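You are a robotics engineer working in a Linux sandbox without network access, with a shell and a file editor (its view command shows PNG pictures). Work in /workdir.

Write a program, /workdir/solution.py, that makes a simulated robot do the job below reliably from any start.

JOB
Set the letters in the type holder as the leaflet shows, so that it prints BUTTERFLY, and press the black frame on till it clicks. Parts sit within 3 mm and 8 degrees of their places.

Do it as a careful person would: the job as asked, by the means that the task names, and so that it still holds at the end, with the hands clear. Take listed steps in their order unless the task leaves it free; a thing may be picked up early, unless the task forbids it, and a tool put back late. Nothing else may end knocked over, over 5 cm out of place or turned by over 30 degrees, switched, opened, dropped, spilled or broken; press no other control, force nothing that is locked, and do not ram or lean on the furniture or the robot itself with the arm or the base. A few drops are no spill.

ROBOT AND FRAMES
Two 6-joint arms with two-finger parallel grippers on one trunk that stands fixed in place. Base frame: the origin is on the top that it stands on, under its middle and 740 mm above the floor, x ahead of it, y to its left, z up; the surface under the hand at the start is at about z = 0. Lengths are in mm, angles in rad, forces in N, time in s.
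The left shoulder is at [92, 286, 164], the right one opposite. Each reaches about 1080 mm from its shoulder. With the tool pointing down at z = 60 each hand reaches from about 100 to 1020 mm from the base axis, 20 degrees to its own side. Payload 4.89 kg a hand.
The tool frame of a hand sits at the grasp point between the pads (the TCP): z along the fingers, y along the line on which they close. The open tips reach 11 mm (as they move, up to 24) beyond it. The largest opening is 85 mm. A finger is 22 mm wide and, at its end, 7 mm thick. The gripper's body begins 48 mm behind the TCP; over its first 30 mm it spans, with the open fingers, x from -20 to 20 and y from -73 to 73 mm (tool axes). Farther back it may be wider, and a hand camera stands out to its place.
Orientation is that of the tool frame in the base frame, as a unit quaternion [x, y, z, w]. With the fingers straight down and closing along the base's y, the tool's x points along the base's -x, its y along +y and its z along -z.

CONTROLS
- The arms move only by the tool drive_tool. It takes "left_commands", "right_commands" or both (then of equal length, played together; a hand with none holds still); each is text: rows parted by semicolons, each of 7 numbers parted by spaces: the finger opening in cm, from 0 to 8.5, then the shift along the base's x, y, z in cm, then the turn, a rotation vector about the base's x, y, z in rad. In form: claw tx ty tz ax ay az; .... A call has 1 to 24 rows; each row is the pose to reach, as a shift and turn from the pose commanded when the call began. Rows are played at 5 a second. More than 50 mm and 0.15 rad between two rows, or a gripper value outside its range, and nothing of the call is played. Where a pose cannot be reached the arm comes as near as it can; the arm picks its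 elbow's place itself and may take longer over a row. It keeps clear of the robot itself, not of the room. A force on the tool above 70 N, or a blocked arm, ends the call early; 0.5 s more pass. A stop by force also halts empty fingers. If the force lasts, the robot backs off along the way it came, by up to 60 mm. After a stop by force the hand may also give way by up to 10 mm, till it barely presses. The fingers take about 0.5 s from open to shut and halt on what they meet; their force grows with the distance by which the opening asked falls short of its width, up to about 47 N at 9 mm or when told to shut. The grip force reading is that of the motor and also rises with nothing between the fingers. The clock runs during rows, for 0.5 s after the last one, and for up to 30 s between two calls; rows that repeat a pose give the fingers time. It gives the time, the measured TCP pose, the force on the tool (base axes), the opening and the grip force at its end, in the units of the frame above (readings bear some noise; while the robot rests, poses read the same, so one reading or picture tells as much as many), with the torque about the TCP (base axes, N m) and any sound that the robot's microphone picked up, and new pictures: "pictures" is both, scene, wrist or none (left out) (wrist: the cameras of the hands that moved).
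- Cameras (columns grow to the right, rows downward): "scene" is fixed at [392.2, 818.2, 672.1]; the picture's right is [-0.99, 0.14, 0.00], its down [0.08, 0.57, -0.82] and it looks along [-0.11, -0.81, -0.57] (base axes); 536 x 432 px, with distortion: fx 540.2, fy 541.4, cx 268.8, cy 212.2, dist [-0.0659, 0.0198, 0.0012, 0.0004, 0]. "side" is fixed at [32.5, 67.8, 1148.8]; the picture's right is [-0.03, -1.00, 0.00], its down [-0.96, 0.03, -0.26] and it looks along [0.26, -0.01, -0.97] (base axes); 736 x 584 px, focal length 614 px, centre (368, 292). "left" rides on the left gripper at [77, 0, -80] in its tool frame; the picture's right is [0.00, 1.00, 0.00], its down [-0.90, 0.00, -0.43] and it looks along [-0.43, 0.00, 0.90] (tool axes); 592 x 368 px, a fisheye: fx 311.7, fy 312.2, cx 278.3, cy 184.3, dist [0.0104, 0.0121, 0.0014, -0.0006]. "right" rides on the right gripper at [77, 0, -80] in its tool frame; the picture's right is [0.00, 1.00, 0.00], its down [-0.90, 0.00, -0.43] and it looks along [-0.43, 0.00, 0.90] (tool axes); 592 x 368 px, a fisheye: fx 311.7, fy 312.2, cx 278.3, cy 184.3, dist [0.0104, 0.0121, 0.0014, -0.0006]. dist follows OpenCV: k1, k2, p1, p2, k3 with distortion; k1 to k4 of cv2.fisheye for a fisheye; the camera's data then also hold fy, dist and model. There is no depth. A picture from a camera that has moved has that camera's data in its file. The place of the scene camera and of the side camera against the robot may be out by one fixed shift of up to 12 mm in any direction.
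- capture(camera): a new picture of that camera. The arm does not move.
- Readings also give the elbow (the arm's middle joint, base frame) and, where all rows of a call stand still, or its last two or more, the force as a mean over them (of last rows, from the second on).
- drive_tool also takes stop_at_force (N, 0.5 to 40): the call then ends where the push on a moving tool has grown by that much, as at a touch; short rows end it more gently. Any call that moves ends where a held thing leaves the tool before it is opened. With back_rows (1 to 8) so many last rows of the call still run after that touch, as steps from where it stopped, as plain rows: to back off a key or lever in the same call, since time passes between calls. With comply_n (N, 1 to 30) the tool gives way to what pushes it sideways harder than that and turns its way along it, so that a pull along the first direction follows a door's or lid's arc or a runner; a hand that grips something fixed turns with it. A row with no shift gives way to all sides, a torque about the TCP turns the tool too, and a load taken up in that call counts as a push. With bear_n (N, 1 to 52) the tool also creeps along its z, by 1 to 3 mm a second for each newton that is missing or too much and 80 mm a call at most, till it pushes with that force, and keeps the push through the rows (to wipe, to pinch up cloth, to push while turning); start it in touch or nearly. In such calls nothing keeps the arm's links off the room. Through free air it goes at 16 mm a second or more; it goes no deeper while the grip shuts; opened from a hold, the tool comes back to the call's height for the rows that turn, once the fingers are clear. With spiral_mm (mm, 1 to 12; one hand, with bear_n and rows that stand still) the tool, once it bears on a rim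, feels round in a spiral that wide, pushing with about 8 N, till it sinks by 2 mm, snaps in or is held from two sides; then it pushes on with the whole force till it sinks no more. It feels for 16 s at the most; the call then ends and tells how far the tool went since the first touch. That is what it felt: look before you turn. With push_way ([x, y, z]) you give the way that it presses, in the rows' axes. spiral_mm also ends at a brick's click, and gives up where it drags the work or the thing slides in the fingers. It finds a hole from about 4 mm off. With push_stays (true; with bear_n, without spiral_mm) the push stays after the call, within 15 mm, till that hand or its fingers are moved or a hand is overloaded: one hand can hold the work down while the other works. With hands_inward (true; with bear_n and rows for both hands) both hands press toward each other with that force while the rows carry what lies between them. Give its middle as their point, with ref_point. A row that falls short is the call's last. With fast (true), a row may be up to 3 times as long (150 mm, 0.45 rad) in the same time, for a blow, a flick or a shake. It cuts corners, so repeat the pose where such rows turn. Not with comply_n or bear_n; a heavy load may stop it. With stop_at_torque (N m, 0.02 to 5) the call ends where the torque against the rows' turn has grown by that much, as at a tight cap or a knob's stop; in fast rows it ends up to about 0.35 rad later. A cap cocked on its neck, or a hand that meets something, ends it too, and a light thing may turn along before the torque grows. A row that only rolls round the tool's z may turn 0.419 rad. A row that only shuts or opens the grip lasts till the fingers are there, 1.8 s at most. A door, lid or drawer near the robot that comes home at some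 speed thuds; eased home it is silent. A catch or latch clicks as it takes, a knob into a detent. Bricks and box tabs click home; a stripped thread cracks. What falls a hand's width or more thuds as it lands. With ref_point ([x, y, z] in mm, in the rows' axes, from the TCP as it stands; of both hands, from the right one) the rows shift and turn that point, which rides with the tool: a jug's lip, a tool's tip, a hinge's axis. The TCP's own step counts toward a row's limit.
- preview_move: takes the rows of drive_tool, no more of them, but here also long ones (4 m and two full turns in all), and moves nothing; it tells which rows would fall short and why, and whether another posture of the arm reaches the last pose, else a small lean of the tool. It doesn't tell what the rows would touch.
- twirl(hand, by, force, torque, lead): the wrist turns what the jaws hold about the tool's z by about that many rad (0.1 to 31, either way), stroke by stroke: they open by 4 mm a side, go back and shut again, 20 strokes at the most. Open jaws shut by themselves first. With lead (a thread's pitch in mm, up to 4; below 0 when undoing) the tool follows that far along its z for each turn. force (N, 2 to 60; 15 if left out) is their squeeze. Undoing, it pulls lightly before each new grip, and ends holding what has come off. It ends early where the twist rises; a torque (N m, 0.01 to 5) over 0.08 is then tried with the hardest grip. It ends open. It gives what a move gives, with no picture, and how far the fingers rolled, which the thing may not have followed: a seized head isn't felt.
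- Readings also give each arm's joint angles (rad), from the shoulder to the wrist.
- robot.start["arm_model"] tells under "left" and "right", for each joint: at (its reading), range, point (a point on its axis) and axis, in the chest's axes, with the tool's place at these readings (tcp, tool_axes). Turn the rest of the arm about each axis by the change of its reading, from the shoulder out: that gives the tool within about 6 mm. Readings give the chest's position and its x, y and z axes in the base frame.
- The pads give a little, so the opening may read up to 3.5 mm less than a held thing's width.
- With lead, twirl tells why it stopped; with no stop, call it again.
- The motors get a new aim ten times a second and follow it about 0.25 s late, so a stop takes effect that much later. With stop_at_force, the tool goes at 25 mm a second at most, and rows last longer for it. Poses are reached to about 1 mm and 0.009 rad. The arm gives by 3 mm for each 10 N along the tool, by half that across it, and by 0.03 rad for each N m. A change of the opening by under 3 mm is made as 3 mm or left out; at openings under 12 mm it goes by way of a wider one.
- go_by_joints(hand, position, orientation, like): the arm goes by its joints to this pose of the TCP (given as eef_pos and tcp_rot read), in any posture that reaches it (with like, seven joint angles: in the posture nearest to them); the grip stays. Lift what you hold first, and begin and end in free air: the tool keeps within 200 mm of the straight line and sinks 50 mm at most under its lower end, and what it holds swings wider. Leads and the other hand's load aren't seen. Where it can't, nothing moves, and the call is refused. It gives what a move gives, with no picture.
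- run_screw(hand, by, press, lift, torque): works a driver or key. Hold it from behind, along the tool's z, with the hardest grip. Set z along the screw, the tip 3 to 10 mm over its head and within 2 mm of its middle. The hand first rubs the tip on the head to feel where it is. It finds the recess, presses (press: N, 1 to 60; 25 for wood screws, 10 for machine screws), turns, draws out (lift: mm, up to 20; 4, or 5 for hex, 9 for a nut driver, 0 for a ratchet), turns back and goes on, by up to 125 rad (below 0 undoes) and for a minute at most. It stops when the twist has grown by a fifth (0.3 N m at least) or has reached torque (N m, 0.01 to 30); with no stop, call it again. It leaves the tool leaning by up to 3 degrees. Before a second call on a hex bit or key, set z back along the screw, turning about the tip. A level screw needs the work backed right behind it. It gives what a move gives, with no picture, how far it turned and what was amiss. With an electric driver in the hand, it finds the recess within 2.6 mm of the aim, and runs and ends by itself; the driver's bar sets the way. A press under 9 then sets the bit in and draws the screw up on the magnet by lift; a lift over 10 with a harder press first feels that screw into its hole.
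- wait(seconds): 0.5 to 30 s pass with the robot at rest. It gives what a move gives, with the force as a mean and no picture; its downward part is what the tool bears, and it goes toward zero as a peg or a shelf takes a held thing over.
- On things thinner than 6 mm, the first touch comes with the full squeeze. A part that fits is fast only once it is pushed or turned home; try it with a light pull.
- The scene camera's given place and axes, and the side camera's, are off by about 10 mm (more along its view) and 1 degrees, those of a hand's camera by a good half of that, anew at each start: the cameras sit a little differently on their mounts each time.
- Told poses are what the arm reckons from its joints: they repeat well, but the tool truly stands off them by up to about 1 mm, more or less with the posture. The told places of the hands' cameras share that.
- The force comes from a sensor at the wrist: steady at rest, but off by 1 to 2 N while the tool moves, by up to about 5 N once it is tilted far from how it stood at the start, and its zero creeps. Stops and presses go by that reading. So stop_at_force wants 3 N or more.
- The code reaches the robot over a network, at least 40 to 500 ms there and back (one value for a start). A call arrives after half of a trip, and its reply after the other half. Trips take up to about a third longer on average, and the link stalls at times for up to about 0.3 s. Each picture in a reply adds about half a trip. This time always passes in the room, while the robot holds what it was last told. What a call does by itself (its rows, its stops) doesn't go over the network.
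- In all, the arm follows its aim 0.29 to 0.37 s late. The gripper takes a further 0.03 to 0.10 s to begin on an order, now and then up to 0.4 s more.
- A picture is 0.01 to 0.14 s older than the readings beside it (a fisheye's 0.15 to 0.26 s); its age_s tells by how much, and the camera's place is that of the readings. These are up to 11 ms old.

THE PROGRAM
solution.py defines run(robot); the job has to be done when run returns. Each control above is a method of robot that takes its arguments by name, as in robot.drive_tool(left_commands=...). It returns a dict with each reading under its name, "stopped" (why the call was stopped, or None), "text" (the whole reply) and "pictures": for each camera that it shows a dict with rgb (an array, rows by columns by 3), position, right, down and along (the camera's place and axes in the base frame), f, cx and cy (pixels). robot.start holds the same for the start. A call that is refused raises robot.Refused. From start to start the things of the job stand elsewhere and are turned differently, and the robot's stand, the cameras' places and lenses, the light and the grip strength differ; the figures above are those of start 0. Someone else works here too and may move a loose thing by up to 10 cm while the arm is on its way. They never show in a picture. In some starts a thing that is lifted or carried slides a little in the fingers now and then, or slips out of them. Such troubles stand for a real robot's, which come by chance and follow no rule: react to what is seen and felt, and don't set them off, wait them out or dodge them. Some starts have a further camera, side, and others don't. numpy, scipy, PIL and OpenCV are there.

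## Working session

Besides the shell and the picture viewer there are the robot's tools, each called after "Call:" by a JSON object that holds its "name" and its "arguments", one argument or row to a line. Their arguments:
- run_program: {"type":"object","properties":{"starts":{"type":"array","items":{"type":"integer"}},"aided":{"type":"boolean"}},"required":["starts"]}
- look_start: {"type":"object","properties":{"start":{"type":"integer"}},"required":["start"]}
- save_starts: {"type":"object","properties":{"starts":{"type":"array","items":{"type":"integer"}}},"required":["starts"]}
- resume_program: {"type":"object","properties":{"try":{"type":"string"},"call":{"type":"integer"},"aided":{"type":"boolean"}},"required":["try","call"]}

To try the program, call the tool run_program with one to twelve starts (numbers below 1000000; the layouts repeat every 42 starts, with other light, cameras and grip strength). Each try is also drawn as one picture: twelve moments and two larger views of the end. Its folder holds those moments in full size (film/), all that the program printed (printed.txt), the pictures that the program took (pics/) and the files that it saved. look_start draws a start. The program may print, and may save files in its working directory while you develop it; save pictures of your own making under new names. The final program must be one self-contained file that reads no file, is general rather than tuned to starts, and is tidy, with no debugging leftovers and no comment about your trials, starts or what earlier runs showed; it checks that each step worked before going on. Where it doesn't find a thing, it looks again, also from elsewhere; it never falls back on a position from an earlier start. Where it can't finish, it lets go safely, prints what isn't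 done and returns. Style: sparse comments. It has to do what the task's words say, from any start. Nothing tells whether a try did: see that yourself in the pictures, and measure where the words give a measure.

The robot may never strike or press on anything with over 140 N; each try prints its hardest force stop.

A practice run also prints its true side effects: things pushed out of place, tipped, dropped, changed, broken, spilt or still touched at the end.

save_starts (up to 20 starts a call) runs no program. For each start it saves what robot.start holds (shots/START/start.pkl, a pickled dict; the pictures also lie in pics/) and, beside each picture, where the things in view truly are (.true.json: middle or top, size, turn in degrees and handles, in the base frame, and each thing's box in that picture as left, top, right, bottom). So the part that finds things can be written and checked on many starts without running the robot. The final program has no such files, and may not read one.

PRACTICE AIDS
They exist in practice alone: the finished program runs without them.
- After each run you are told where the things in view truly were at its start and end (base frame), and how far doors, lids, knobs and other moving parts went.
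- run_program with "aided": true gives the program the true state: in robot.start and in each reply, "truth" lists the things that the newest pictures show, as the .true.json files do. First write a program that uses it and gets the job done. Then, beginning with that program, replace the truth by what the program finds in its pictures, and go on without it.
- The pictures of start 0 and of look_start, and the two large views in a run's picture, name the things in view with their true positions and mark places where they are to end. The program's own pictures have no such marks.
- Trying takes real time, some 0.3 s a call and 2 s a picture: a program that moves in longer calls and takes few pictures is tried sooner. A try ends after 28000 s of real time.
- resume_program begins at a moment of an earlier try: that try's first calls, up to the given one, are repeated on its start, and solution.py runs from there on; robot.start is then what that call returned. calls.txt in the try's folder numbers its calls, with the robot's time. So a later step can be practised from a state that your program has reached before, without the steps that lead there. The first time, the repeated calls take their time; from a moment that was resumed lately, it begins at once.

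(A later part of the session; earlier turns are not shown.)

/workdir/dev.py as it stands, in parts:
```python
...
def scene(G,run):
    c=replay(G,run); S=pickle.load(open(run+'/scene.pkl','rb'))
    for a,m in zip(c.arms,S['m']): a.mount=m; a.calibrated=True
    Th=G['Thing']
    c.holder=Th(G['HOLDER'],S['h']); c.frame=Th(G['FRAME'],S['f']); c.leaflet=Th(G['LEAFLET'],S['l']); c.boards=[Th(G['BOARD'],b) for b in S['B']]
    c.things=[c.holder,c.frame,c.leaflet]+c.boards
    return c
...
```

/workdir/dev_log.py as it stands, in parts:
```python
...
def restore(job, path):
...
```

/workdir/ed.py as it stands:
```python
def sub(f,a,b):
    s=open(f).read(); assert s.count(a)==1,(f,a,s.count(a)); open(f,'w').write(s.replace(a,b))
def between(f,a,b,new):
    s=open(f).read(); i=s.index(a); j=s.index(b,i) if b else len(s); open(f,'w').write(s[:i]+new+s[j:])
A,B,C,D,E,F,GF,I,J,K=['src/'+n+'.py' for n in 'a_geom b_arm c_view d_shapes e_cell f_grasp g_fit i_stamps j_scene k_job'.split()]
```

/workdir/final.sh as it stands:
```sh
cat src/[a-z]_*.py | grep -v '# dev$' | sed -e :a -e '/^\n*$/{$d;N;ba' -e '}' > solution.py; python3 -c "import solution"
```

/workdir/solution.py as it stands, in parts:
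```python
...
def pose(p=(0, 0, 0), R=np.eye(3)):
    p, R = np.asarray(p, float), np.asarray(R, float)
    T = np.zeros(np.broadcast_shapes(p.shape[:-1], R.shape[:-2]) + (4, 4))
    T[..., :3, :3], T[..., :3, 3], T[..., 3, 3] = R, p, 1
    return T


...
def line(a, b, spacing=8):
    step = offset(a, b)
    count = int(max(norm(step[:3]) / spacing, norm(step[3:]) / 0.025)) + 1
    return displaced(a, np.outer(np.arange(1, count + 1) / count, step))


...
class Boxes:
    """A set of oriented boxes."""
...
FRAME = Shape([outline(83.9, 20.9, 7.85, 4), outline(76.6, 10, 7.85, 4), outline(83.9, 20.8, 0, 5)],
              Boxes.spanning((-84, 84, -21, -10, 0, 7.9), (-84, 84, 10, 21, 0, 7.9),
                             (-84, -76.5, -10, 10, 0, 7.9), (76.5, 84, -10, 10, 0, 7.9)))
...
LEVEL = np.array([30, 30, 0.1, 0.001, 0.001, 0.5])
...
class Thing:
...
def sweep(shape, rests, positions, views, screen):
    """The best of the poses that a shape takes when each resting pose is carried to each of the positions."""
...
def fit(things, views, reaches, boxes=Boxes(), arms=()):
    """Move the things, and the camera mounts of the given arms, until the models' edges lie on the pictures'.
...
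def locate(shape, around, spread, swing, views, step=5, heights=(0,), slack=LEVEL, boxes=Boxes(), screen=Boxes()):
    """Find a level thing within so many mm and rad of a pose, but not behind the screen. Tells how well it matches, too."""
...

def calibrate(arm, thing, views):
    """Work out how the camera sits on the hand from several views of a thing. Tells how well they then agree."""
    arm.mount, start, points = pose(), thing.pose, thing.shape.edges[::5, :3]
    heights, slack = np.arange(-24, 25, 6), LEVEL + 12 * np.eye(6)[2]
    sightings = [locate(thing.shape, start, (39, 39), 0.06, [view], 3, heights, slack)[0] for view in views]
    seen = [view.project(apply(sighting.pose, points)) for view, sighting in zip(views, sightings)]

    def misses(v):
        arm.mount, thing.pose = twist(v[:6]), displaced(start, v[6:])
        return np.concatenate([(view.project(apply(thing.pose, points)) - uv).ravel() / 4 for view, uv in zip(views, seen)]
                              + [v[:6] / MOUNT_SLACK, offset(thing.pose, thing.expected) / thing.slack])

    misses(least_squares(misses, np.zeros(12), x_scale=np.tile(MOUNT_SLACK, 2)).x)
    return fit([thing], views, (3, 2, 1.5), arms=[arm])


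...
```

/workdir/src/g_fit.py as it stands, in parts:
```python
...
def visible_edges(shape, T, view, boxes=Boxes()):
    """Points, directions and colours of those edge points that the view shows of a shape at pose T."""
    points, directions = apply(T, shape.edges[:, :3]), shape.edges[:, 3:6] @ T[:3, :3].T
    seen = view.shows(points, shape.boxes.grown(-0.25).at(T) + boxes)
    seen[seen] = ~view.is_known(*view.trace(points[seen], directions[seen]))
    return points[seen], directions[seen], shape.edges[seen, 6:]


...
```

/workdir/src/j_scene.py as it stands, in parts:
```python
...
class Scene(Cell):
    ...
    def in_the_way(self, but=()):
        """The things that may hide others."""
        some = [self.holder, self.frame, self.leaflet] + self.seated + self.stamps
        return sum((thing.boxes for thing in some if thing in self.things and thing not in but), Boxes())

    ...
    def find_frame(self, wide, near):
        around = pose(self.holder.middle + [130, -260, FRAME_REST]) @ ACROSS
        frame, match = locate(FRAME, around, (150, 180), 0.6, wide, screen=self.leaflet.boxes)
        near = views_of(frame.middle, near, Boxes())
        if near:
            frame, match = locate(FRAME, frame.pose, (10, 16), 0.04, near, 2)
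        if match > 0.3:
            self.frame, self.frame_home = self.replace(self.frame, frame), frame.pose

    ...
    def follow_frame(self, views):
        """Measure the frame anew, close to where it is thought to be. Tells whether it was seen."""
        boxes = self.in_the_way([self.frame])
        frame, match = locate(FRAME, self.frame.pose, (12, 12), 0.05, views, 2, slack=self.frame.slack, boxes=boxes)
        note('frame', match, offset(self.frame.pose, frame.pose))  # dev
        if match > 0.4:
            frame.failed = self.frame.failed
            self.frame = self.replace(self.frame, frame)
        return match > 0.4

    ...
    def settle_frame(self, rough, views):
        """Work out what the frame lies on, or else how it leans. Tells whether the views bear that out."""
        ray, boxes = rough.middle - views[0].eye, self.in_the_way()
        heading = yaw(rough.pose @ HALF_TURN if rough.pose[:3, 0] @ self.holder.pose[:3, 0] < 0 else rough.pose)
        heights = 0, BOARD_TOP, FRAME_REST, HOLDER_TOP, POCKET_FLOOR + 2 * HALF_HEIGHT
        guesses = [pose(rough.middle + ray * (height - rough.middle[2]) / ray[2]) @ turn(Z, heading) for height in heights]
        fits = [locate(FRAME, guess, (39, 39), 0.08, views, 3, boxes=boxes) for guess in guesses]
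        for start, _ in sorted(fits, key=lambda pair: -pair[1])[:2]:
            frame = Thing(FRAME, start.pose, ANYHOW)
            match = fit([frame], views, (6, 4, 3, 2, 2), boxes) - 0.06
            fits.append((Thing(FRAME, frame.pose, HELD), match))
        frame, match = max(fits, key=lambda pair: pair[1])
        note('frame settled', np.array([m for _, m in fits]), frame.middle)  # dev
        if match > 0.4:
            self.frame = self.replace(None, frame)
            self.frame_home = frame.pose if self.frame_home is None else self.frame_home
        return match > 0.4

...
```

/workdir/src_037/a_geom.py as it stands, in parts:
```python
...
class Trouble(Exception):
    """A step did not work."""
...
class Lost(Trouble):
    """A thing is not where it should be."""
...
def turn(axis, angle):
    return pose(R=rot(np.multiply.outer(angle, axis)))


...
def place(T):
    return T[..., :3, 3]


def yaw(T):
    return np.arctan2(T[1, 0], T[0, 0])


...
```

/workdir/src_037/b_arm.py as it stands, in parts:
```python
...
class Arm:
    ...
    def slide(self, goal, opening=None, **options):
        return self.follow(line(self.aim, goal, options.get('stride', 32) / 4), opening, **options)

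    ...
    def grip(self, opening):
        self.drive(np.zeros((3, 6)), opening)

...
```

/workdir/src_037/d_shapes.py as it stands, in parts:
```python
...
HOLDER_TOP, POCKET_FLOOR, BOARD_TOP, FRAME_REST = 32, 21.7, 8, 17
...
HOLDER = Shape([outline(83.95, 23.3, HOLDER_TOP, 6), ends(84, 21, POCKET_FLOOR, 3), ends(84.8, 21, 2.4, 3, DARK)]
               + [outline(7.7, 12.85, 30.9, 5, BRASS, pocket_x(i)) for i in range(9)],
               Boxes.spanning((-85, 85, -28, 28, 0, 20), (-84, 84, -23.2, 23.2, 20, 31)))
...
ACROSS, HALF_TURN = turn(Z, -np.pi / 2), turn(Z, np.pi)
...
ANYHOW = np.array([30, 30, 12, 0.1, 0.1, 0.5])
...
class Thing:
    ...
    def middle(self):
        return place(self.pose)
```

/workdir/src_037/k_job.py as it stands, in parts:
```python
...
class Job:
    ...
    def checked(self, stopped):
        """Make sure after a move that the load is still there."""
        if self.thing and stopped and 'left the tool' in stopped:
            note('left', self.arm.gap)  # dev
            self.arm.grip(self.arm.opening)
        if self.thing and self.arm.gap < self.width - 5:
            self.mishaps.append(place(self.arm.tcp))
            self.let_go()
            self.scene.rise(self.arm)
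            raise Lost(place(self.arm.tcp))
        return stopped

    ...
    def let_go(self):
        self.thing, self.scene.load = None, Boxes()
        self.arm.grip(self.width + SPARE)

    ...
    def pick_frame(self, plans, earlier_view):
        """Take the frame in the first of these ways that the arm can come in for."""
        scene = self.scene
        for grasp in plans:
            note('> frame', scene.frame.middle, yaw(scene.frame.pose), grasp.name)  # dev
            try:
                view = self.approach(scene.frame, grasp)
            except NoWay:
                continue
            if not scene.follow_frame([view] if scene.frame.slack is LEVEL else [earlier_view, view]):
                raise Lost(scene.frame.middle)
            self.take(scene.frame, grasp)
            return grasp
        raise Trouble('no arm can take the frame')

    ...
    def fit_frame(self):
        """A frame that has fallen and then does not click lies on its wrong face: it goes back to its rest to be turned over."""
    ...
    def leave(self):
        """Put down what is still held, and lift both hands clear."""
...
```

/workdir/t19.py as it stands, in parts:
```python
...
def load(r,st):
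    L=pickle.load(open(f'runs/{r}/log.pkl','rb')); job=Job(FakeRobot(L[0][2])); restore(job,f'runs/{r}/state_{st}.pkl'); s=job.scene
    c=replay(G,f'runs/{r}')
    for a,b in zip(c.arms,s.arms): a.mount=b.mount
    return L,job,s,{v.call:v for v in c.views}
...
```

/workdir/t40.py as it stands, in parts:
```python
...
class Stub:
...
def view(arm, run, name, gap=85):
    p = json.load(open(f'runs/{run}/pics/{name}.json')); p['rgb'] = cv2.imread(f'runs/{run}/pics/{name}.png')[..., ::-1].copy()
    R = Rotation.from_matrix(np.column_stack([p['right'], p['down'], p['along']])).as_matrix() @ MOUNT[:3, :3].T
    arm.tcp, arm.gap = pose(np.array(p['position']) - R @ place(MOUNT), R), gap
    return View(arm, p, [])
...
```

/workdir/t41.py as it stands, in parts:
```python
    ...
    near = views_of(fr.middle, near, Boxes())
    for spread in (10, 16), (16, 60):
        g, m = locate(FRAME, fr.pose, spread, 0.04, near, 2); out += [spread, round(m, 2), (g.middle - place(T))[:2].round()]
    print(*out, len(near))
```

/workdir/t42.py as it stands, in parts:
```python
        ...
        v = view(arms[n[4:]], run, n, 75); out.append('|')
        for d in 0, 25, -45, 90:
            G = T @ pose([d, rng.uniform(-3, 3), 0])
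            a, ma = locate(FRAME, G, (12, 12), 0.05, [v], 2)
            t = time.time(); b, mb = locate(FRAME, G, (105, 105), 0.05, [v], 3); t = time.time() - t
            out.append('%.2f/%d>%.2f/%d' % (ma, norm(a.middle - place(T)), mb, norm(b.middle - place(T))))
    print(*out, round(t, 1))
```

View /workdir/v/s250.png

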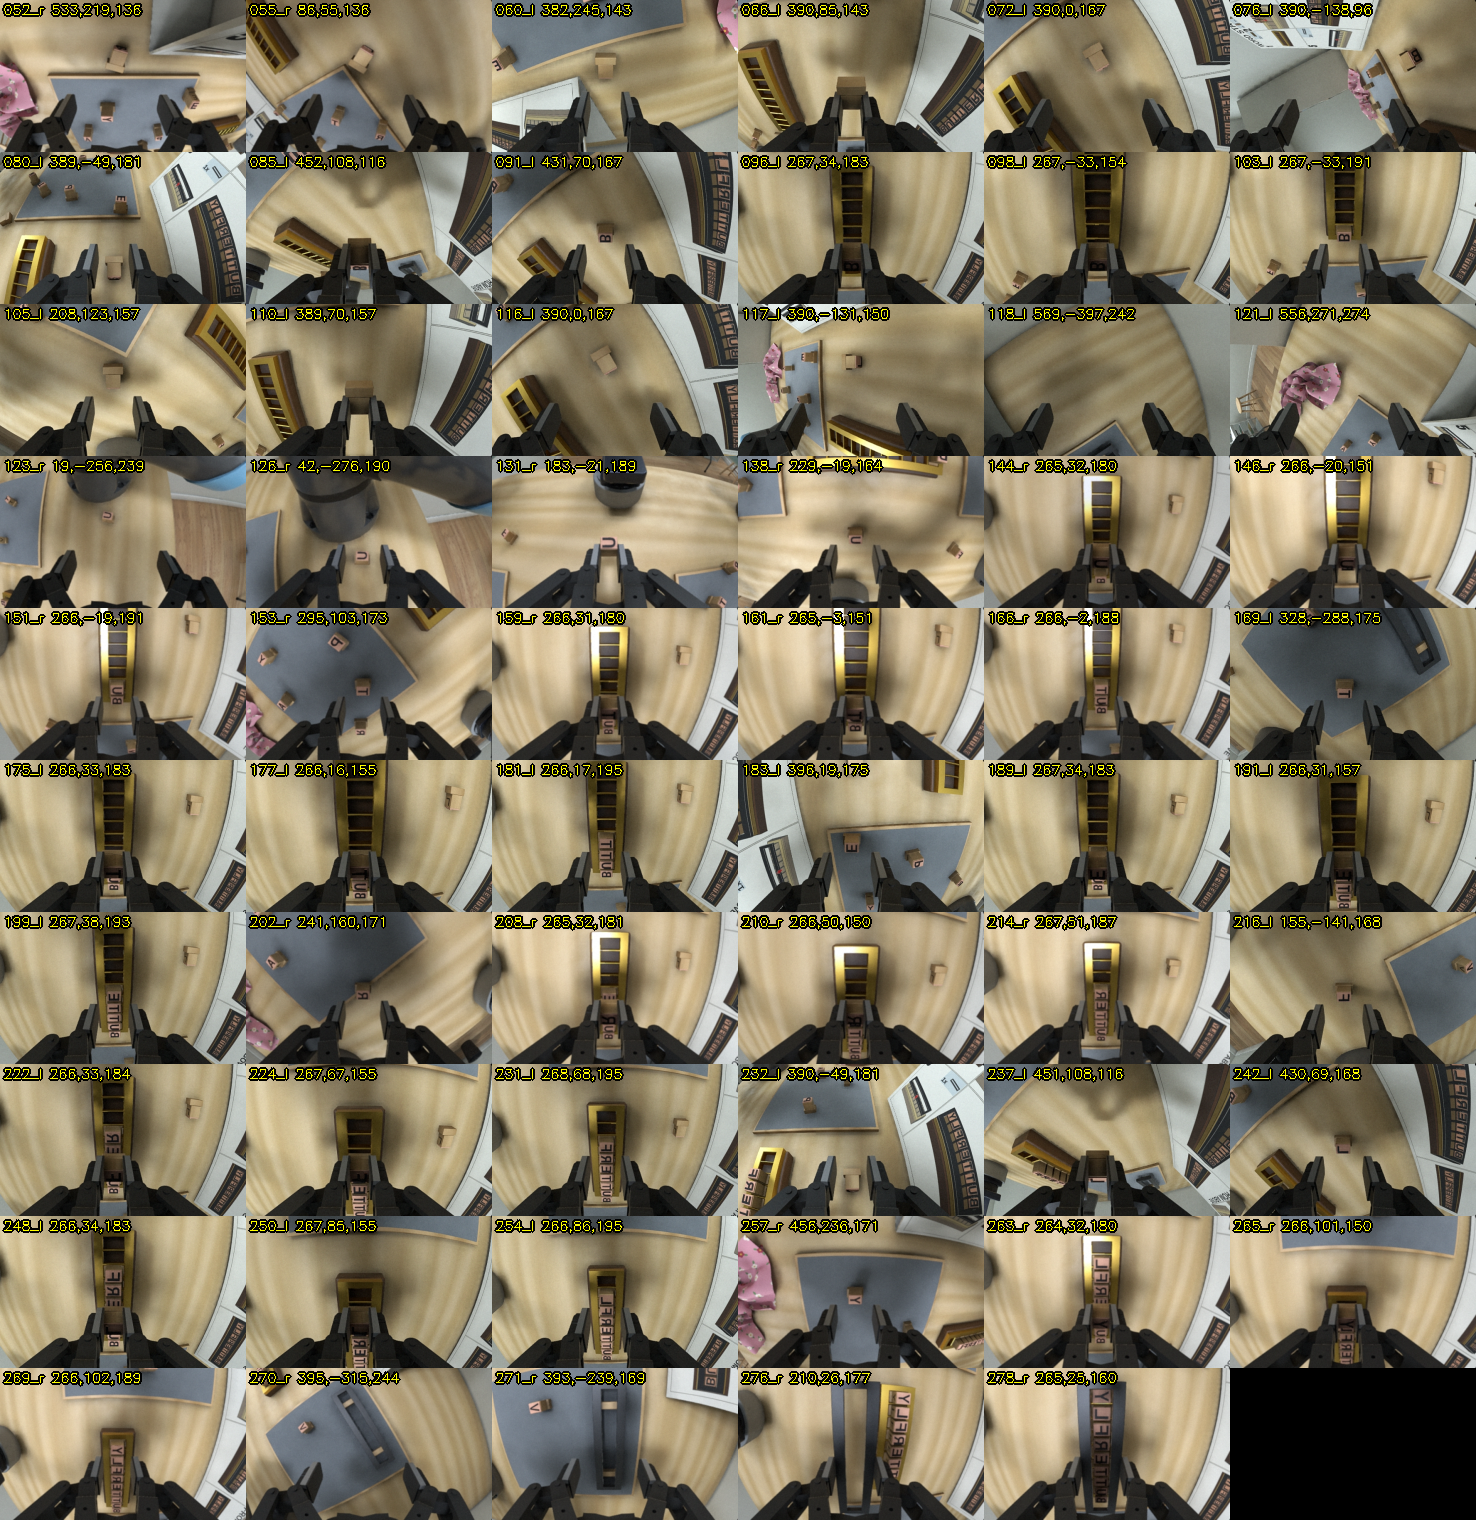

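```bash
cd /workdir && cp solution.py solution_039.py && cp -r src src_039 && python3 - <<'EOF'
from ed import *
sub(GF,'''def calibrate(arm, thing, views):''','''def locate_frame(around, spreads, swing, views, slack=LEVEL, boxes=Boxes()):
    """The frame's long edges match wherever it is slid along them, so each find is also tried at other places on that line."""
    best, least = None, -1
    for spread in spreads:
        frame, match = locate(FRAME, around, (spread, spread), swing, views, 2 + spread // 30 / 3, slack=slack, boxes=boxes)
        line_up = frame.middle + np.outer(np.arange(-100, 101), frame.pose[:3, 0])
        slid = Thing(FRAME, sweep(FRAME, [pose(R=frame.pose[:3, :3])], line_up, views, Boxes()), slack)
        for thing, match in (frame, match), (slid, fit([slid], views, (4, 3, 2, 2), boxes)):
            if match > least:
                best, least = (thing, match), match + 0.02
    return best


def calibrate(arm, thing, views):''')
EOF
bash final.sh; sed -i 's/for d in 0, 25, -45, 90:/for d in (0, 0), (25, 2), (-45, -3), (90, 0), (10, 31), (-40, -60):/; s/G = T @ pose(\[d, rng.uniform(-3, 3), 0\])/G = T @ pose([*d, 0] + rng.uniform(-1.5, 1.5, 3) * [1, 1, 0])/; s/b, mb = locate(FRAME, G, (105, 105), 0.05, \[v\], 3)/b, mb = locate_frame(G, (12, 100), 0.05, [v])/' t42.py; sed -i "s|out.append('%.2f/%d>%.2f/%d' % (ma, norm(a.middle - place(T)), mb, norm(b.middle - place(T))))|out.append('%.2f/%d' % (mb, norm(b.middle - place(T))))|" t42.py; python3 t42.py
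```

```text
123 | 0.61/1 0.61/1 0.61/1 0.61/1 0.61/1 0.61/1 | 0.55/0 0.58/0 0.58/0 0.58/0 0.55/0 0.58/0 0.5
125 | 0.54/1 0.54/1 0.54/1 0.54/1 0.54/1 0.54/1 | 0.60/0 0.60/0 0.60/0 0.60/0 0.60/0 0.60/0 0.5
201 | 0.58/0 0.58/0 0.58/0 0.57/0 0.58/0 0.57/0 | 0.64/0 0.63/0 0.64/0 0.64/0 0.64/0 0.64/0 0.5
212 | 0.58/2 0.59/2 0.58/2 0.58/2 0.58/2 0.58/2 | 0.58/0 0.58/0 0.58/0 0.68/0 0.58/0 0.58/0 0.5
233 | 0.61/0 0.61/0 0.61/0 0.61/0 0.61/0 0.61/0 | 0.60/0 0.60/0 0.61/0 0.60/0 0.60/0 0.60/0 0.5
244 | 0.56/1 0.56/1 0.56/1 0.56/1 0.56/1 0.56/1 | 0.56/0 0.56/0 0.56/0 0.56/0 0.57/0 0.56/0 0.5
250 | 0.46/1 0.46/1 0.38/22 0.46/1 0.46/1 0.46/1 | 0.51/1 0.52/1 0.52/1 0.52/1 0.52/1 0.52/1 0.4
263 | 0.56/0 0.56/0 0.56/0 0.56/0 0.56/0 0.56/0 | 0.58/0 0.57/0 0.57/0 0.57/0 0.56/0 0.58/0 0.4
271 | 0.56/0 0.56/0 0.56/0 0.56/0 0.56/0 0.56/0 | 0.56/1 0.56/1 0.56/1 0.56/1 0.56/1 0.56/1 0.4
299 | 0.66/0 0.66/0 0.66/0 0.66/0 0.66/0 0.66/0 | 0.46/0 0.46/0 0.46/0 0.47/0 0.47/0 0.47/0 0.4
352 | 0.62/1 0.62/1 0.62/1 0.62/1 0.62/1 0.62/1 | 0.54/0 0.54/0 0.54/0 0.54/0 0.54/0 0.54/0 0.4
366 | 0.65/0 0.65/0 0.65/0 0.65/0 0.65/0 0.65/0 | 0.63/0 0.63/0 0.63/0 0.63/0 0.65/0 0.63/0 0.4
```

```bash
cd /workdir && python3 - <<'EOF'
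from ed import *
between(GF,'def locate_frame(','def calibrate(','''def locate_frame(around, spread, swing, views, step, slack=LEVEL, boxes=Boxes()):
    """The frame's long edges match wherever it is slid along them, so the find is also tried elsewhere on that line."""
    frame, match = locate(FRAME, around, (spread, spread), swing, views, step, slack=slack, boxes=boxes)
    positions = frame.middle + np.outer(np.arange(-100, 101), frame.pose[:3, 0])
    slid = Thing(FRAME, sweep(FRAME, [pose(R=frame.pose[:3, :3])], positions, views, Boxes()), slack)
    slid_match = fit([slid], views, (4, 3, 2, 2), boxes)
    return (slid, slid_match) if slid_match > match + 0.02 else (frame, match)


''')
EOF
bash final.sh; sed -i 's/locate_frame(G, (12, 100), 0.05, \[v\])/locate_frame(G, 12, 0.05, [v], 2)/; s/(10, 31), (-40, -60):/(10, 31), (0, -22), (5, -40):/' t42.py; python3 t42.py
```

```text
123 | 0.61/1 0.61/1 0.61/1 0.61/1 0.39/39 0.30/12 0.32/30 | 0.58/0 0.58/0 0.55/0 0.58/0 0.31/22 0.41/11 0.30/33 0.0
125 | 0.54/1 0.54/1 0.54/1 0.54/1 0.31/29 0.29/12 0.35/39 | 0.60/0 0.60/0 0.60/0 0.60/0 0.31/22 0.42/11 0.24/35 0.0
201 | 0.58/0 0.58/0 0.58/0 0.58/0 0.41/41 0.33/12 0.33/30 | 0.64/0 0.64/0 0.64/0 0.64/0 0.40/31 0.42/10 0.34/32 0.0
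212 | 0.58/2 0.59/2 0.58/2 0.58/2 0.33/31 0.34/8 0.35/36 | 0.58/0 0.58/0 0.58/0 0.58/0 0.37/20 0.40/10 0.35/32 0.0
233 | 0.61/0 0.61/0 0.61/0 0.61/0 0.34/31 0.40/10 0.32/38 | 0.60/0 0.60/0 0.60/0 0.60/0 0.33/21 0.42/11 0.33/33 0.0
244 | 0.56/1 0.56/1 0.56/1 0.56/1 0.31/31 0.35/11 0.35/37 | 0.56/0 0.56/0 0.56/0 0.56/0 0.23/31 0.31/11 0.36/32 0.0
250 | 0.46/1 0.46/1 0.38/22 0.46/1 0.36/42 0.26/11 0.35/39 | 0.51/1 0.52/1 0.52/1 0.51/1 0.25/29 0.38/12 0.26/31 0.0
263 | 0.56/0 0.56/0 0.56/0 0.56/0 0.33/37 0.32/11 0.35/39 | 0.56/0 0.57/0 0.57/0 0.56/0 0.34/22 0.40/11 0.31/32 0.0
271 | 0.56/0 0.56/0 0.56/0 0.56/0 0.36/31 0.31/10 0.29/31 | 0.56/1 0.56/1 0.56/1 0.56/1 0.26/32 0.32/10 0.31/32 0.0
299 | 0.66/0 0.66/0 0.66/0 0.66/0 0.34/31 0.40/10 0.38/38 | 0.46/0 0.46/0 0.46/0 0.46/0 0.28/21 0.29/11 0.27/32 0.0
352 | 0.62/1 0.62/1 0.62/1 0.62/1 0.34/28 0.39/11 0.39/40 | 0.54/0 0.54/0 0.54/0 0.54/0 0.21/20 0.34/11 0.31/32 0.0
366 | 0.65/0 0.65/0 0.65/0 0.65/0 0.40/31 0.38/10 0.38/39 | 0.63/0 0.63/0 0.63/0 0.62/0 0.33/31 0.41/10 0.33/32 0.0
```

```bash
cd /workdir && sed -i 's/locate_frame(G, 12, 0.05, \[v\], 2)/locate_frame(G, 44, 0.05, [v], 2)/' t42.py; python3 t42.py; cat > t43.py <<'EOF'
from t40 import *
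run = '040_start271'; R = Stub(); H = Thing(HOLDER, pose([317, -97, 0]) @ ACROSS)
calibrate(R, H, [view(R, run, n + '_right') for n in ('006', '008', '011')])
T = pose([439, -377, FRAME_REST]) @ ACROSS
for pair in ('321', '322'), ('326', '327'):
    views = [view(R, run, n + '_right', 66) for n in pair]
    rough, m = locate(FRAME, pose([439, -352, 0]) @ ACROSS, (126, 126), np.pi / 2, views[:1], 6, (4, 20, 42), ANYHOW)
    ray = rough.middle - views[0].eye; print(pair, round(m, 2), rough.middle.round())
    for h in 0, BOARD_TOP, FRAME_REST, HOLDER_TOP:
        g = pose(rough.middle + ray * (h - rough.middle[2]) / ray[2]) @ turn(Z, yaw(rough.pose))
        a, ma = locate(FRAME, g, (39, 39), 0.08, views, 3); b, mb = locate_frame(g, 39, 0.08, views, 3)
        print('  ', h, round(ma, 2), (a.middle - place(T)).round(), round(mb, 2), (b.middle - place(T)).round())
EOF
python3 t43.py
```

```text
123 | 0.61/1 0.61/1 0.61/1 0.39/39 0.61/1 0.61/1 0.61/1 | 0.58/0 0.58/0 0.58/0 0.30/32 0.58/0 0.58/0 0.55/0 0.2
125 | 0.54/1 0.54/1 0.54/1 0.37/38 0.54/1 0.54/1 0.54/1 | 0.60/0 0.60/0 0.61/0 0.60/0 0.60/0 0.60/0 0.60/0 0.2
201 | 0.58/0 0.58/0 0.58/0 0.58/0 0.58/0 0.58/0 0.58/0 | 0.64/0 0.64/0 0.64/0 0.39/33 0.64/0 0.64/0 0.64/0 0.2
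212 | 0.58/2 0.58/2 0.58/2 0.58/2 0.58/2 0.58/2 0.58/2 | 0.58/0 0.68/0 0.68/0 0.58/0 0.68/0 0.58/0 0.68/0 0.2
233 | 0.61/0 0.61/0 0.61/0 0.35/42 0.61/0 0.61/0 0.61/0 | 0.60/0 0.60/0 0.60/0 0.60/0 0.60/0 0.61/0 0.60/0 0.2
244 | 0.56/1 0.56/1 0.56/1 0.32/42 0.56/1 0.56/1 0.56/1 | 0.56/0 0.56/0 0.56/0 0.25/30 0.56/0 0.56/0 0.56/0 0.2
250 | 0.46/1 0.46/1 0.46/1 0.32/37 0.46/1 0.46/1 0.46/1 | 0.51/1 0.51/1 0.52/1 0.24/37 0.51/1 0.51/1 0.52/1 0.2
263 | 0.56/0 0.56/0 0.56/0 0.31/43 0.56/0 0.56/0 0.56/0 | 0.56/0 0.58/0 0.57/0 0.57/0 0.56/0 0.58/0 0.57/0 0.2
271 | 0.56/0 0.56/0 0.56/0 0.38/40 0.56/0 0.56/0 0.56/0 | 0.56/1 0.56/1 0.56/1 0.56/1 0.56/1 0.56/1 0.56/1 0.2
299 | 0.66/0 0.66/0 0.66/0 0.66/0 0.66/0 0.66/0 0.66/0 | 0.46/0 0.47/0 0.46/0 0.46/0 0.46/0 0.46/0 0.46/0 0.2
352 | 0.62/1 0.62/1 0.62/1 0.62/1 0.62/1 0.62/1 0.62/1 | 0.54/0 0.54/0 0.54/0 0.23/31 0.54/0 0.54/0 0.54/0 0.2
366 | 0.65/0 0.65/0 0.65/0 0.65/0 0.65/0 0.65/0 0.65/0 | 0.63/0 0.63/0 0.63/0 0.63/0 0.63/0 0.63/0 0.63/0 0.2
('321', '322') 0.51 [ 439. -375.   16.]
   0 0.38 [ -1.  32. -17.] 0.38 [ -1.  32. -17.]
   8 0.47 [ 0.  5. -9.] 0.47 [ 0.  5. -9.]
   17 0.39 [ 0. 26. -0.] 0.39 [ 0. 26. -0.]
   32 0.26 [-0. -2. 15.] 0.26 [-0. -2. 15.]
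('326', '327') 0.51 [ 439. -376.   18.]
   0 0.37 [ -1.  32. -17.] 0.37 [ -1.  32. -17.]
   8 0.46 [-0.  6. -9.] 0.46 [-0.  6. -9.]
   17 0.44 [-0. 26. -0.] 0.53 [0. 0. 0.]
   32 0.31 [-1.  7. 15.] 0.31 [-1.  7. 15.]
```

```bash
cd /workdir && python3 - <<'EOF'
from ed import *
between(GF,'def locate_frame(','def calibrate(','''def locate_frame(around, swing, views, step, slack=LEVEL, boxes=Boxes()):
    """The frame's long edges match wherever it is slid along them, so each stretch of that line is tried."""
    def points_matched(find):
        return find[1] * sum(len(visible_edges(FRAME, find[0].pose, view, boxes)[0]) for view in views)

    finds = [locate(FRAME, around, (42, 42), swing, views, step, slack=slack, boxes=boxes)]
    middle, axes = finds[0][0].middle, finds[0][0].pose[:3, :3]
    for stretch in np.arange(-63, 63).reshape(-1, 14):
        slid = Thing(FRAME, sweep(FRAME, [pose(R=axes)], middle + np.outer(stretch, axes[:, 0]), views, Boxes()), slack)
        finds.append((slid, fit([slid], views, (4, 3, 2, 2), boxes)))
    return max(finds, key=points_matched)


''')
sub(J,"frame, match = locate(FRAME, frame.pose, (10, 16), 0.04, near, 2)","frame, match = locate_frame(frame.pose, 0.04, near, 2)")
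sub(J,"""        boxes = self.in_the_way([self.frame])
        frame, match = locate(FRAME, self.frame.pose, (12, 12), 0.05, views, 2, slack=self.frame.slack, boxes=boxes)
""","""        frame, match = locate_frame(self.frame.pose, 0.05, views, 2, self.frame.slack, self.in_the_way([self.frame]))
""")
sub(J,"fits = [locate(FRAME, guess, (39, 39), 0.08, views, 3, boxes=boxes) for guess in guesses]","fits = [locate_frame(guess, 0.08, views, 3, boxes=boxes) for guess in guesses]")
sub(K,"""            if not scene.follow_frame([view] if scene.frame.slack is LEVEL else [earlier_view, view]):
                raise Lost(scene.frame.middle)
""","""            before = scene.frame.middle
            if not scene.follow_frame([view] if scene.frame.slack is LEVEL else [earlier_view, view]):
                raise Lost(before)
            if norm(scene.frame.middle - before) > 12:
                raise Trouble('the frame has moved')
""")
sub(K,"""            self.mishaps.append(place(self.arm.tcp))
            self.let_go()
""","""            print(f'The {"frame" if self.thing.shape is FRAME else "stamp"} has slipped out of the fingers.')
            self.mishaps.append(place(self.arm.tcp))
            self.let_go()
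""")
EOF
bash final.sh; sed -i 's/locate_frame(G, 44, 0.05, \[v\], 2)/locate_frame(G, 0.05, [v], 2)/' t42.py; sed -i 's/locate_frame(g, 39, 0.08, views, 3)/locate_frame(g, 0.08, views, 3)/' t43.py
sed -i 's/for spread in (10, 16), (16, 60):/for spread in 0, 30, -45:/; s/g, m = locate(FRAME, fr.pose, spread, 0.04, near, 2)/g, m = locate_frame(fr.pose @ pose(spread * X), 0.04, near, 2)/' t41.py
(python3 t42.py > v/o42.txt & python3 t43.py > v/o43.txt & python3 t41.py > v/o41.txt; wait); cat v/o42.txt v/o43.txt v/o41.txt
```

```text
123 | 0.61/1 0.61/1 0.61/1 0.39/39 0.61/1 0.61/1 0.61/1 | 0.58/0 0.58/0 0.58/0 0.30/32 0.58/0 0.58/0 0.56/0 0.4
125 | 0.54/1 0.54/1 0.54/1 0.37/38 0.54/1 0.54/1 0.54/1 | 0.61/0 0.61/0 0.61/0 0.60/0 0.61/0 0.61/0 0.61/0 0.5
201 | 0.58/0 0.58/0 0.58/0 0.58/0 0.58/0 0.58/0 0.58/0 | 0.64/0 0.64/0 0.64/0 0.64/0 0.64/0 0.64/0 0.64/0 0.3
212 | 0.59/2 0.59/2 0.58/2 0.58/2 0.59/2 0.59/2 0.59/2 | 0.59/0 0.68/0 0.68/0 0.58/0 0.68/0 0.59/0 0.68/0 0.2
233 | 0.61/0 0.61/0 0.61/0 0.36/41 0.61/0 0.61/0 0.61/0 | 0.61/0 0.61/0 0.61/0 0.60/0 0.60/0 0.61/0 0.60/0 0.3
244 | 0.56/1 0.56/1 0.56/1 0.35/37 0.56/1 0.56/1 0.56/1 | 0.57/0 0.57/0 0.57/0 0.25/30 0.57/0 0.57/0 0.57/0 0.3
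250 | 0.46/1 0.46/1 0.46/1 0.31/46 0.46/1 0.46/1 0.46/1 | 0.52/1 0.51/1 0.52/1 0.24/37 0.52/1 0.52/1 0.52/1 0.3
263 | 0.56/0 0.56/0 0.56/0 0.34/38 0.56/0 0.56/0 0.56/0 | 0.58/0 0.58/0 0.57/0 0.57/0 0.58/0 0.58/0 0.57/0 0.3
271 | 0.56/0 0.56/0 0.56/0 0.56/0 0.56/0 0.56/0 0.56/0 | 0.56/1 0.56/1 0.56/1 0.56/1 0.56/1 0.56/1 0.56/1 0.3
299 | 0.66/0 0.66/0 0.66/0 0.66/0 0.66/0 0.66/0 0.66/0 | 0.47/0 0.47/0 0.47/0 0.46/0 0.47/0 0.47/0 0.47/0 0.3
352 | 0.62/1 0.62/1 0.62/1 0.62/1 0.62/1 0.62/1 0.62/1 | 0.55/0 0.55/0 0.55/0 0.23/31 0.55/0 0.55/0 0.55/0 0.3
366 | 0.65/0 0.65/0 0.65/0 0.65/0 0.65/0 0.65/0 0.65/0 | 0.63/0 0.63/0 0.63/0 0.63/0 0.63/0 0.63/0 0.63/0 0.3
('321', '322') 0.51 [ 439. -375.   16.]
   0 0.38 [ -1.  32. -17.] 0.38 [ -1.  32. -17.]
   8 0.47 [ 0.  5. -9.] 0.47 [ 0.  5. -9.]
   17 0.39 [ 0. 26. -0.] 0.5 [0. 0. 0.]
   32 0.26 [-0. -2. 15.] 0.29 [-0. 11. 15.]
('326', '327') 0.51 [ 439. -376.   18.]
   0 0.37 [ -1.  32. -17.] 0.41 [ -1.  -2. -17.]
   8 0.46 [-0.  6. -9.] 0.47 [-0.  6. -9.]
   17 0.44 [-0. 26. -0.] 0.53 [0. 0. 0.]
   32 0.31 [-1.  7. 15.] 0.34 [ -0. -21.  15.]
123 0.82 wide 0.65 [ 1. -1.] 0 0.75 [0. 0.] 30 0.75 [0. 0.] -45 0.75 [0. 0.] 3
125 0.86 wide 0.63 [-1.  1.] 0 0.44 [-1.  0.] 30 0.48 [-2.  0.] -45 0.48 [-2.  0.] 4
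201 0.82 wide 0.58 [ 0. -0.] 0 0.71 [1. 0.] 30 0.71 [1. 0.] -45 0.71 [1. 0.] 3
212 0.86 wide 0.7 [ 0. -1.] 0 0.71 [ 1. -1.] 30 0.71 [ 1. -1.] -45 0.71 [ 1. -1.] 4
233 0.79 wide 0.73 [-1. -2.] 0 0.7 [-1. -1.] 30 0.7 [-1. -1.] -45 0.7 [-1. -1.] 4
244 0.83 wide 0.56 [-0. -0.] 0 0.65 [-1. -0.] 30 0.64 [-1. -0.] -45 0.64 [-1. -0.] 3
250 0.82 wide 0.47 [-1. -1.] 0 0.61 [-1. -0.] 30 0.61 [-1. -0.] -45 0.61 [-1. -0.] 4
263 0.83 wide 0.53 [-1. -2.] 0 0.59 [ 0. -1.] 30 0.59 [ 0. -1.] -45 0.59 [ 0. -1.] 4
271 0.84 wide 0.61 [ 0. -2.] 0 0.54 [-0. -1.] 30 0.54 [-0. -1.] -45 0.54 [-0. -1.] 3
299 0.83 wide 0.58 [-2. -1.] 0 0.49 [-1. -0.] 30 0.49 [-1. -0.] -45 0.49 [-1. -0.] 3
352 0.83 wide 0.64 [1. 2.] 0 0.62 [-1.  1.] 30 0.62 [-1.  1.] -45 0.62 [-1.  1.] 3
366 0.84 wide 0.7 [0. 1.] 0 0.71 [0. 0.] 30 0.71 [0. 0.] -45 0.71 [0. 0.] 3
```

```bash
cd /workdir && cat x_frame.py; cat build.sh; cat dev_log.py | head -70; ls runs/037_start121 | tr '\n' ' '; grep -a "" runs/037_start121/notes.txt | tail -14 | cut -c1-150
```

```text
def run(robot):
    job = Job(robot); restore(job, '/workdir/runs/020_start85/state_8.pkl')
    for a in job.scene.arms: a.aim, a.opening = a.tcp, a.gap
    sight = job.scene.sight_frame
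    def first(hint):
        job.scene.sight_frame = sight
        raise Lost(np.array([266.6, 51.8, 119]))
    job.scene.sight_frame = first
    job.fit_frame(); job.leave()
cat src/[a-z]_*.py "$@" dev_log.py > solution.py; python3 -c "import solution"

import pickle as _pk, time as _time, traceback as _tb
np.set_printoptions(suppress=True, precision=2, linewidth=200)
_notes = []; _tap = [None]
def note(*a):
    t = _tap[0]; clock = next((r['clock'] for _, _, r in t.log[::-1] if 'clock' in r), 0) if t else 0
    _notes.append('%d %.0fs ' % (len(t.log) - 1 if t else 0, clock) + ' '.join('%.2f' % x if isinstance(x, (float, np.floating)) else str(x) for x in a))
    open('notes.txt', 'w').write('\n'.join(_notes) + '\n')
def checkpoint(job, name):
    s = job.scene
    state = dict(things=[(type(t).__name__, next((k for k, v in globals().items() if v is t.shape), None), t.shape.boxes.poses, t.shape.boxes.halves,
                          {k: v for k, v in vars(t).items() if k != 'shape'}, t in s.seated, t is s.holder, t is s.frame, t is s.leaflet) for t in s.things],
                 unseen=s.unseen, home=s.frame_home, mounts=[a.mount for a in s.arms], aims=[a.aim for a in s.arms], openings=[a.opening for a in s.arms], call=len(_tap[0].log) - 1)
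    _pk.dump(state, open(f'state_{name}.pkl', 'wb'))
def restore(job, path):
    s = job.scene; st = _pk.load(open(path, 'rb')); s.things = []
    for cls, shape, P, H, d, seated, holder, frame, leaflet in st['things']:
        t = object.__new__(globals()[cls]); t.failed = set(); vars(t).update(d)
        t.shape = globals()[shape] if shape and cls == 'Thing' else Shape([], Boxes(P, H))
        if cls == 'Stamp':
            t.name(t.letter); t.slack = LEVEL if (t.slack == LEVEL).all() else t.slack
        s.things.append(t)
        if seated: s.seated.append(t)
        if holder: s.holder = t
        if frame: s.frame = t
        if leaflet: s.leaflet = t
    s.clutter = [t for t in s.things if not len(t.shape.edges)][-1]
    s.unseen = st.get('unseen', s.unseen); s.frame_home = st.get('home', s.frame and s.frame.pose)
    for a, m, aim, o in zip(s.arms, st['mounts'], st['aims'], st['openings']): a.mount, a.aim, a.opening = m, aim, o
class _Tap:
    def __init__(s, r): s._r = r; s.log = [('start', {}, r.start)]
    def __getattr__(s, n):
        a = getattr(s._r, n)
        if n in ('start', 'Refused'): return a
        def f(*p, **k):
            rep = a(*p, **k); s.log.append((n, k, rep))
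            if rep.get('stopped') and 'as much as was asked' not in rep['stopped']: note('STOP', rep['stopped'][:90])
            if rep.get('heard'): note('HEARD', rep['heard'])
            if 'out of reach' in rep.get('text', ''): note('SHORT', rep['text'].split('out of reach')[1][35:130])
            return rep
        return f
_run = run
def run(robot):
    t = _tap[0] = _Tap(robot); t0 = _time.time()
    try: _run(t)
    except Exception: note(_tb.format_exc()); print(_tb.format_exc()[-400:])
    finally:
        _pk.dump(t.log, open('log.pkl', 'wb')); print('calls', len(t.log), 'real', round(_time.time() - t0), 'cpu', round(_time.process_time()))
calls.txt film film.png log.pkl notes.txt pics printed.txt solution.py state_0.pkl state_1.pkl state_2.pkl state_3.pkl state_4.pkl state_5.pkl state_6.pkl state_7.pkl state_8.pkl state_s.pkl 177 464s holder 0.56 [-0.15 -0.32 -0.87 -0.    0.    0.  ]
177 464s sits Y 0.25 0.96 [ 0.07  0.87 -0.01 -0.01  0.01  0.  ]
178 468s frame 0.57 [ 1.29  0.13  0.06  0.   -0.   -0.  ]
178 468s > frame [ 375.29 -348.3    17.02] -1.82 ('right', 0.7, 0, 0)
182 478s frame 0.55 [-0.54 -0.23 -0.03  0.   -0.   -0.  ]
184 482s gap 42.00
186 488s holder 0.68 [-0.38 -0.67 -0.42 -0.    0.   -0.  ]
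186 488s holder 0.68 [-0.37 -0.68 -0.45 -0.    0.   -0.  ]
186 488s hold [0.85 0.85] [ 0.39 -0.13  0.14  0.   -0.    0.  ]
190 496s down (0, 0) [-0.05 -0.4   1.59]
196 504s press 16 [266.4 -46.3  64.4] [-1.7 -2.6 16.2] 
197 506s press 24 [266.7 -46.4  64.3] [-2.3 -2.1 24.1] 
198 509s HEARD snap
198 509s press 32 [267.  -46.5  63.2] [-3.9 -6.8 32.8] snap
```

```bash
cd /workdir && sed -n '175,179p' runs/037_start121/calls.txt; wc -l runs/037_start121/calls.txt; python3 -c "
import pickle; print(pickle.load(open('runs/037_start121/state_8.pkl','rb'))['call'])" 2>&1 | tail -1; cat > x_frame2.py <<'EOF'
def run(robot):
    job = Job(robot); restore(job, '/workdir/runs/037_start121/state_8.pkl')
    for a in job.scene.arms: a.aim, a.opening = a.tcp, a.gap
    sight, spots = job.sight_holder, [pose([-10, 0, 10]), pose([-25, 190, 25])]
    def dropping(over):
        if spots:
            job.arm.slide(spots.pop(0) @ job.arm.aim); job.arm.grip(70); job.arm.grip(30); job.checked(None)
        return sight(over)
    job.sight_holder = dropping
    job.fit_frame(); job.leave(); print(job.clicked)
EOF
bash build.sh x_frame2.py
```

```text
175 460.3 s drive_tool
176 462.2 s drive_tool
177 463.7 s drive_tool
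178 468.0 s drive_tool
179 471.0 s drive_tool
201 runs/037_start121/calls.txt
177
```

Call:
{"name": "resume_program", "arguments": {
  "try": "037_start121",
  "call": 177
}}

```text
start 121: the program ran to its end; ended at 550 s after 28 calls; force stops 0; side effects: none; picture: runs/041_start121/film.png
truly, at the start (base frame, mm): letter b stamp middle [435.0, 135.0, 23.0], turned -21.0 degrees; letter u stamp middle [182.0, -290.0, 23.0], turned 80.0 degrees; letter t stamp middle [110.0, 113.0, 15.0], turned 77.0 degrees; letter t stamp middle [447.0, -319.0, 15.0], turned 145.0 degrees; letter e stamp middle [371.0, 127.0, 23.0], turned -42.0 degrees; letter r stamp middle [236.0, 104.0, 23.0], turned -115.0 degrees; letter f stamp middle [172.0, -190.0, 7.0], turned -168.0 degrees; letter l stamp middle [187.0, 326.0, 23.0], turned 69.0 degrees; letter y stamp middle [250.0, 177.0, 23.0], turned -133.0 degrees; clamp frame middle [375.0, -349.0, 21.0], turned -104.0 degrees; stamp leaflet middle [573.0, -47.0, 133.0], turned -92.0 degrees; floral fabric middle [337.0, 480.0, 24.0], its own corners [[270.0, 570.0, 5.0], [211.0, 474.0, 0.0], [350.0, 391.0, 26.0], [460.0, 393.0, 1.0]], 23% lying open; letter a stamp middle [307.0, 278.0, 23.0], turned -90.0 degrees; letter board middle [307.0, 208.0, 4.0], turned -90.0 degrees; type holder middle [267.0, -47.0, 16.0], turned -90.0 degrees; letter p stamp middle [307.0, 138.0, 23.0], turned -83.0 degrees
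truly, at the end (base frame, mm): letter b stamp middle [267.0, -115.0, 37.0], turned -90.0 degrees; letter u stamp middle [266.0, -98.0, 37.0], turned -90.0 degrees; letter t stamp middle [266.0, -81.0, 37.0], turned -90.0 degrees; letter t stamp middle [266.0, -64.0, 37.0], turned -90.0 degrees; letter e stamp middle [267.0, -47.0, 37.0], turned -91.0 degrees; letter r stamp middle [266.0, -30.0, 37.0], turned -90.0 degrees; letter f stamp middle [267.0, -12.0, 37.0], turned -89.0 degrees; letter l stamp middle [266.0, 5.0, 37.0], turned -90.0 degrees; letter y stamp middle [267.0, 22.0, 37.0], turned -90.0 degrees; clamp frame middle [366.0, -350.0, 18.0], turned -105.0 degrees; type board middle [297.0, -329.0, 9.0], turned -104.0 degrees; letter v stamp middle [297.0, -267.0, 23.0], turned -99.0 degrees; type holder middle [267.0, -47.0, 16.0], turned -90.0 degrees; stamp leaflet middle [573.0, -47.0, 133.0], turned -92.0 degrees
The frame has slipped out of the fingers.
Traceback (most recent call last):
  File "solution.py", line 2054, in run
    try: _run(t)
         ~~~~^^^
  File "solution.py", line 2009, in run
    job.fit_frame(); job.leave(); print(job.clicked)
    ~~~~~~~~~~~~~^^
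  File "solution.py", line 1957, in fit_frame
    raise Trouble('the frame does not click on')
<run_path>.Trouble: the frame does not click on

calls 29 real 103 cpu 42
```

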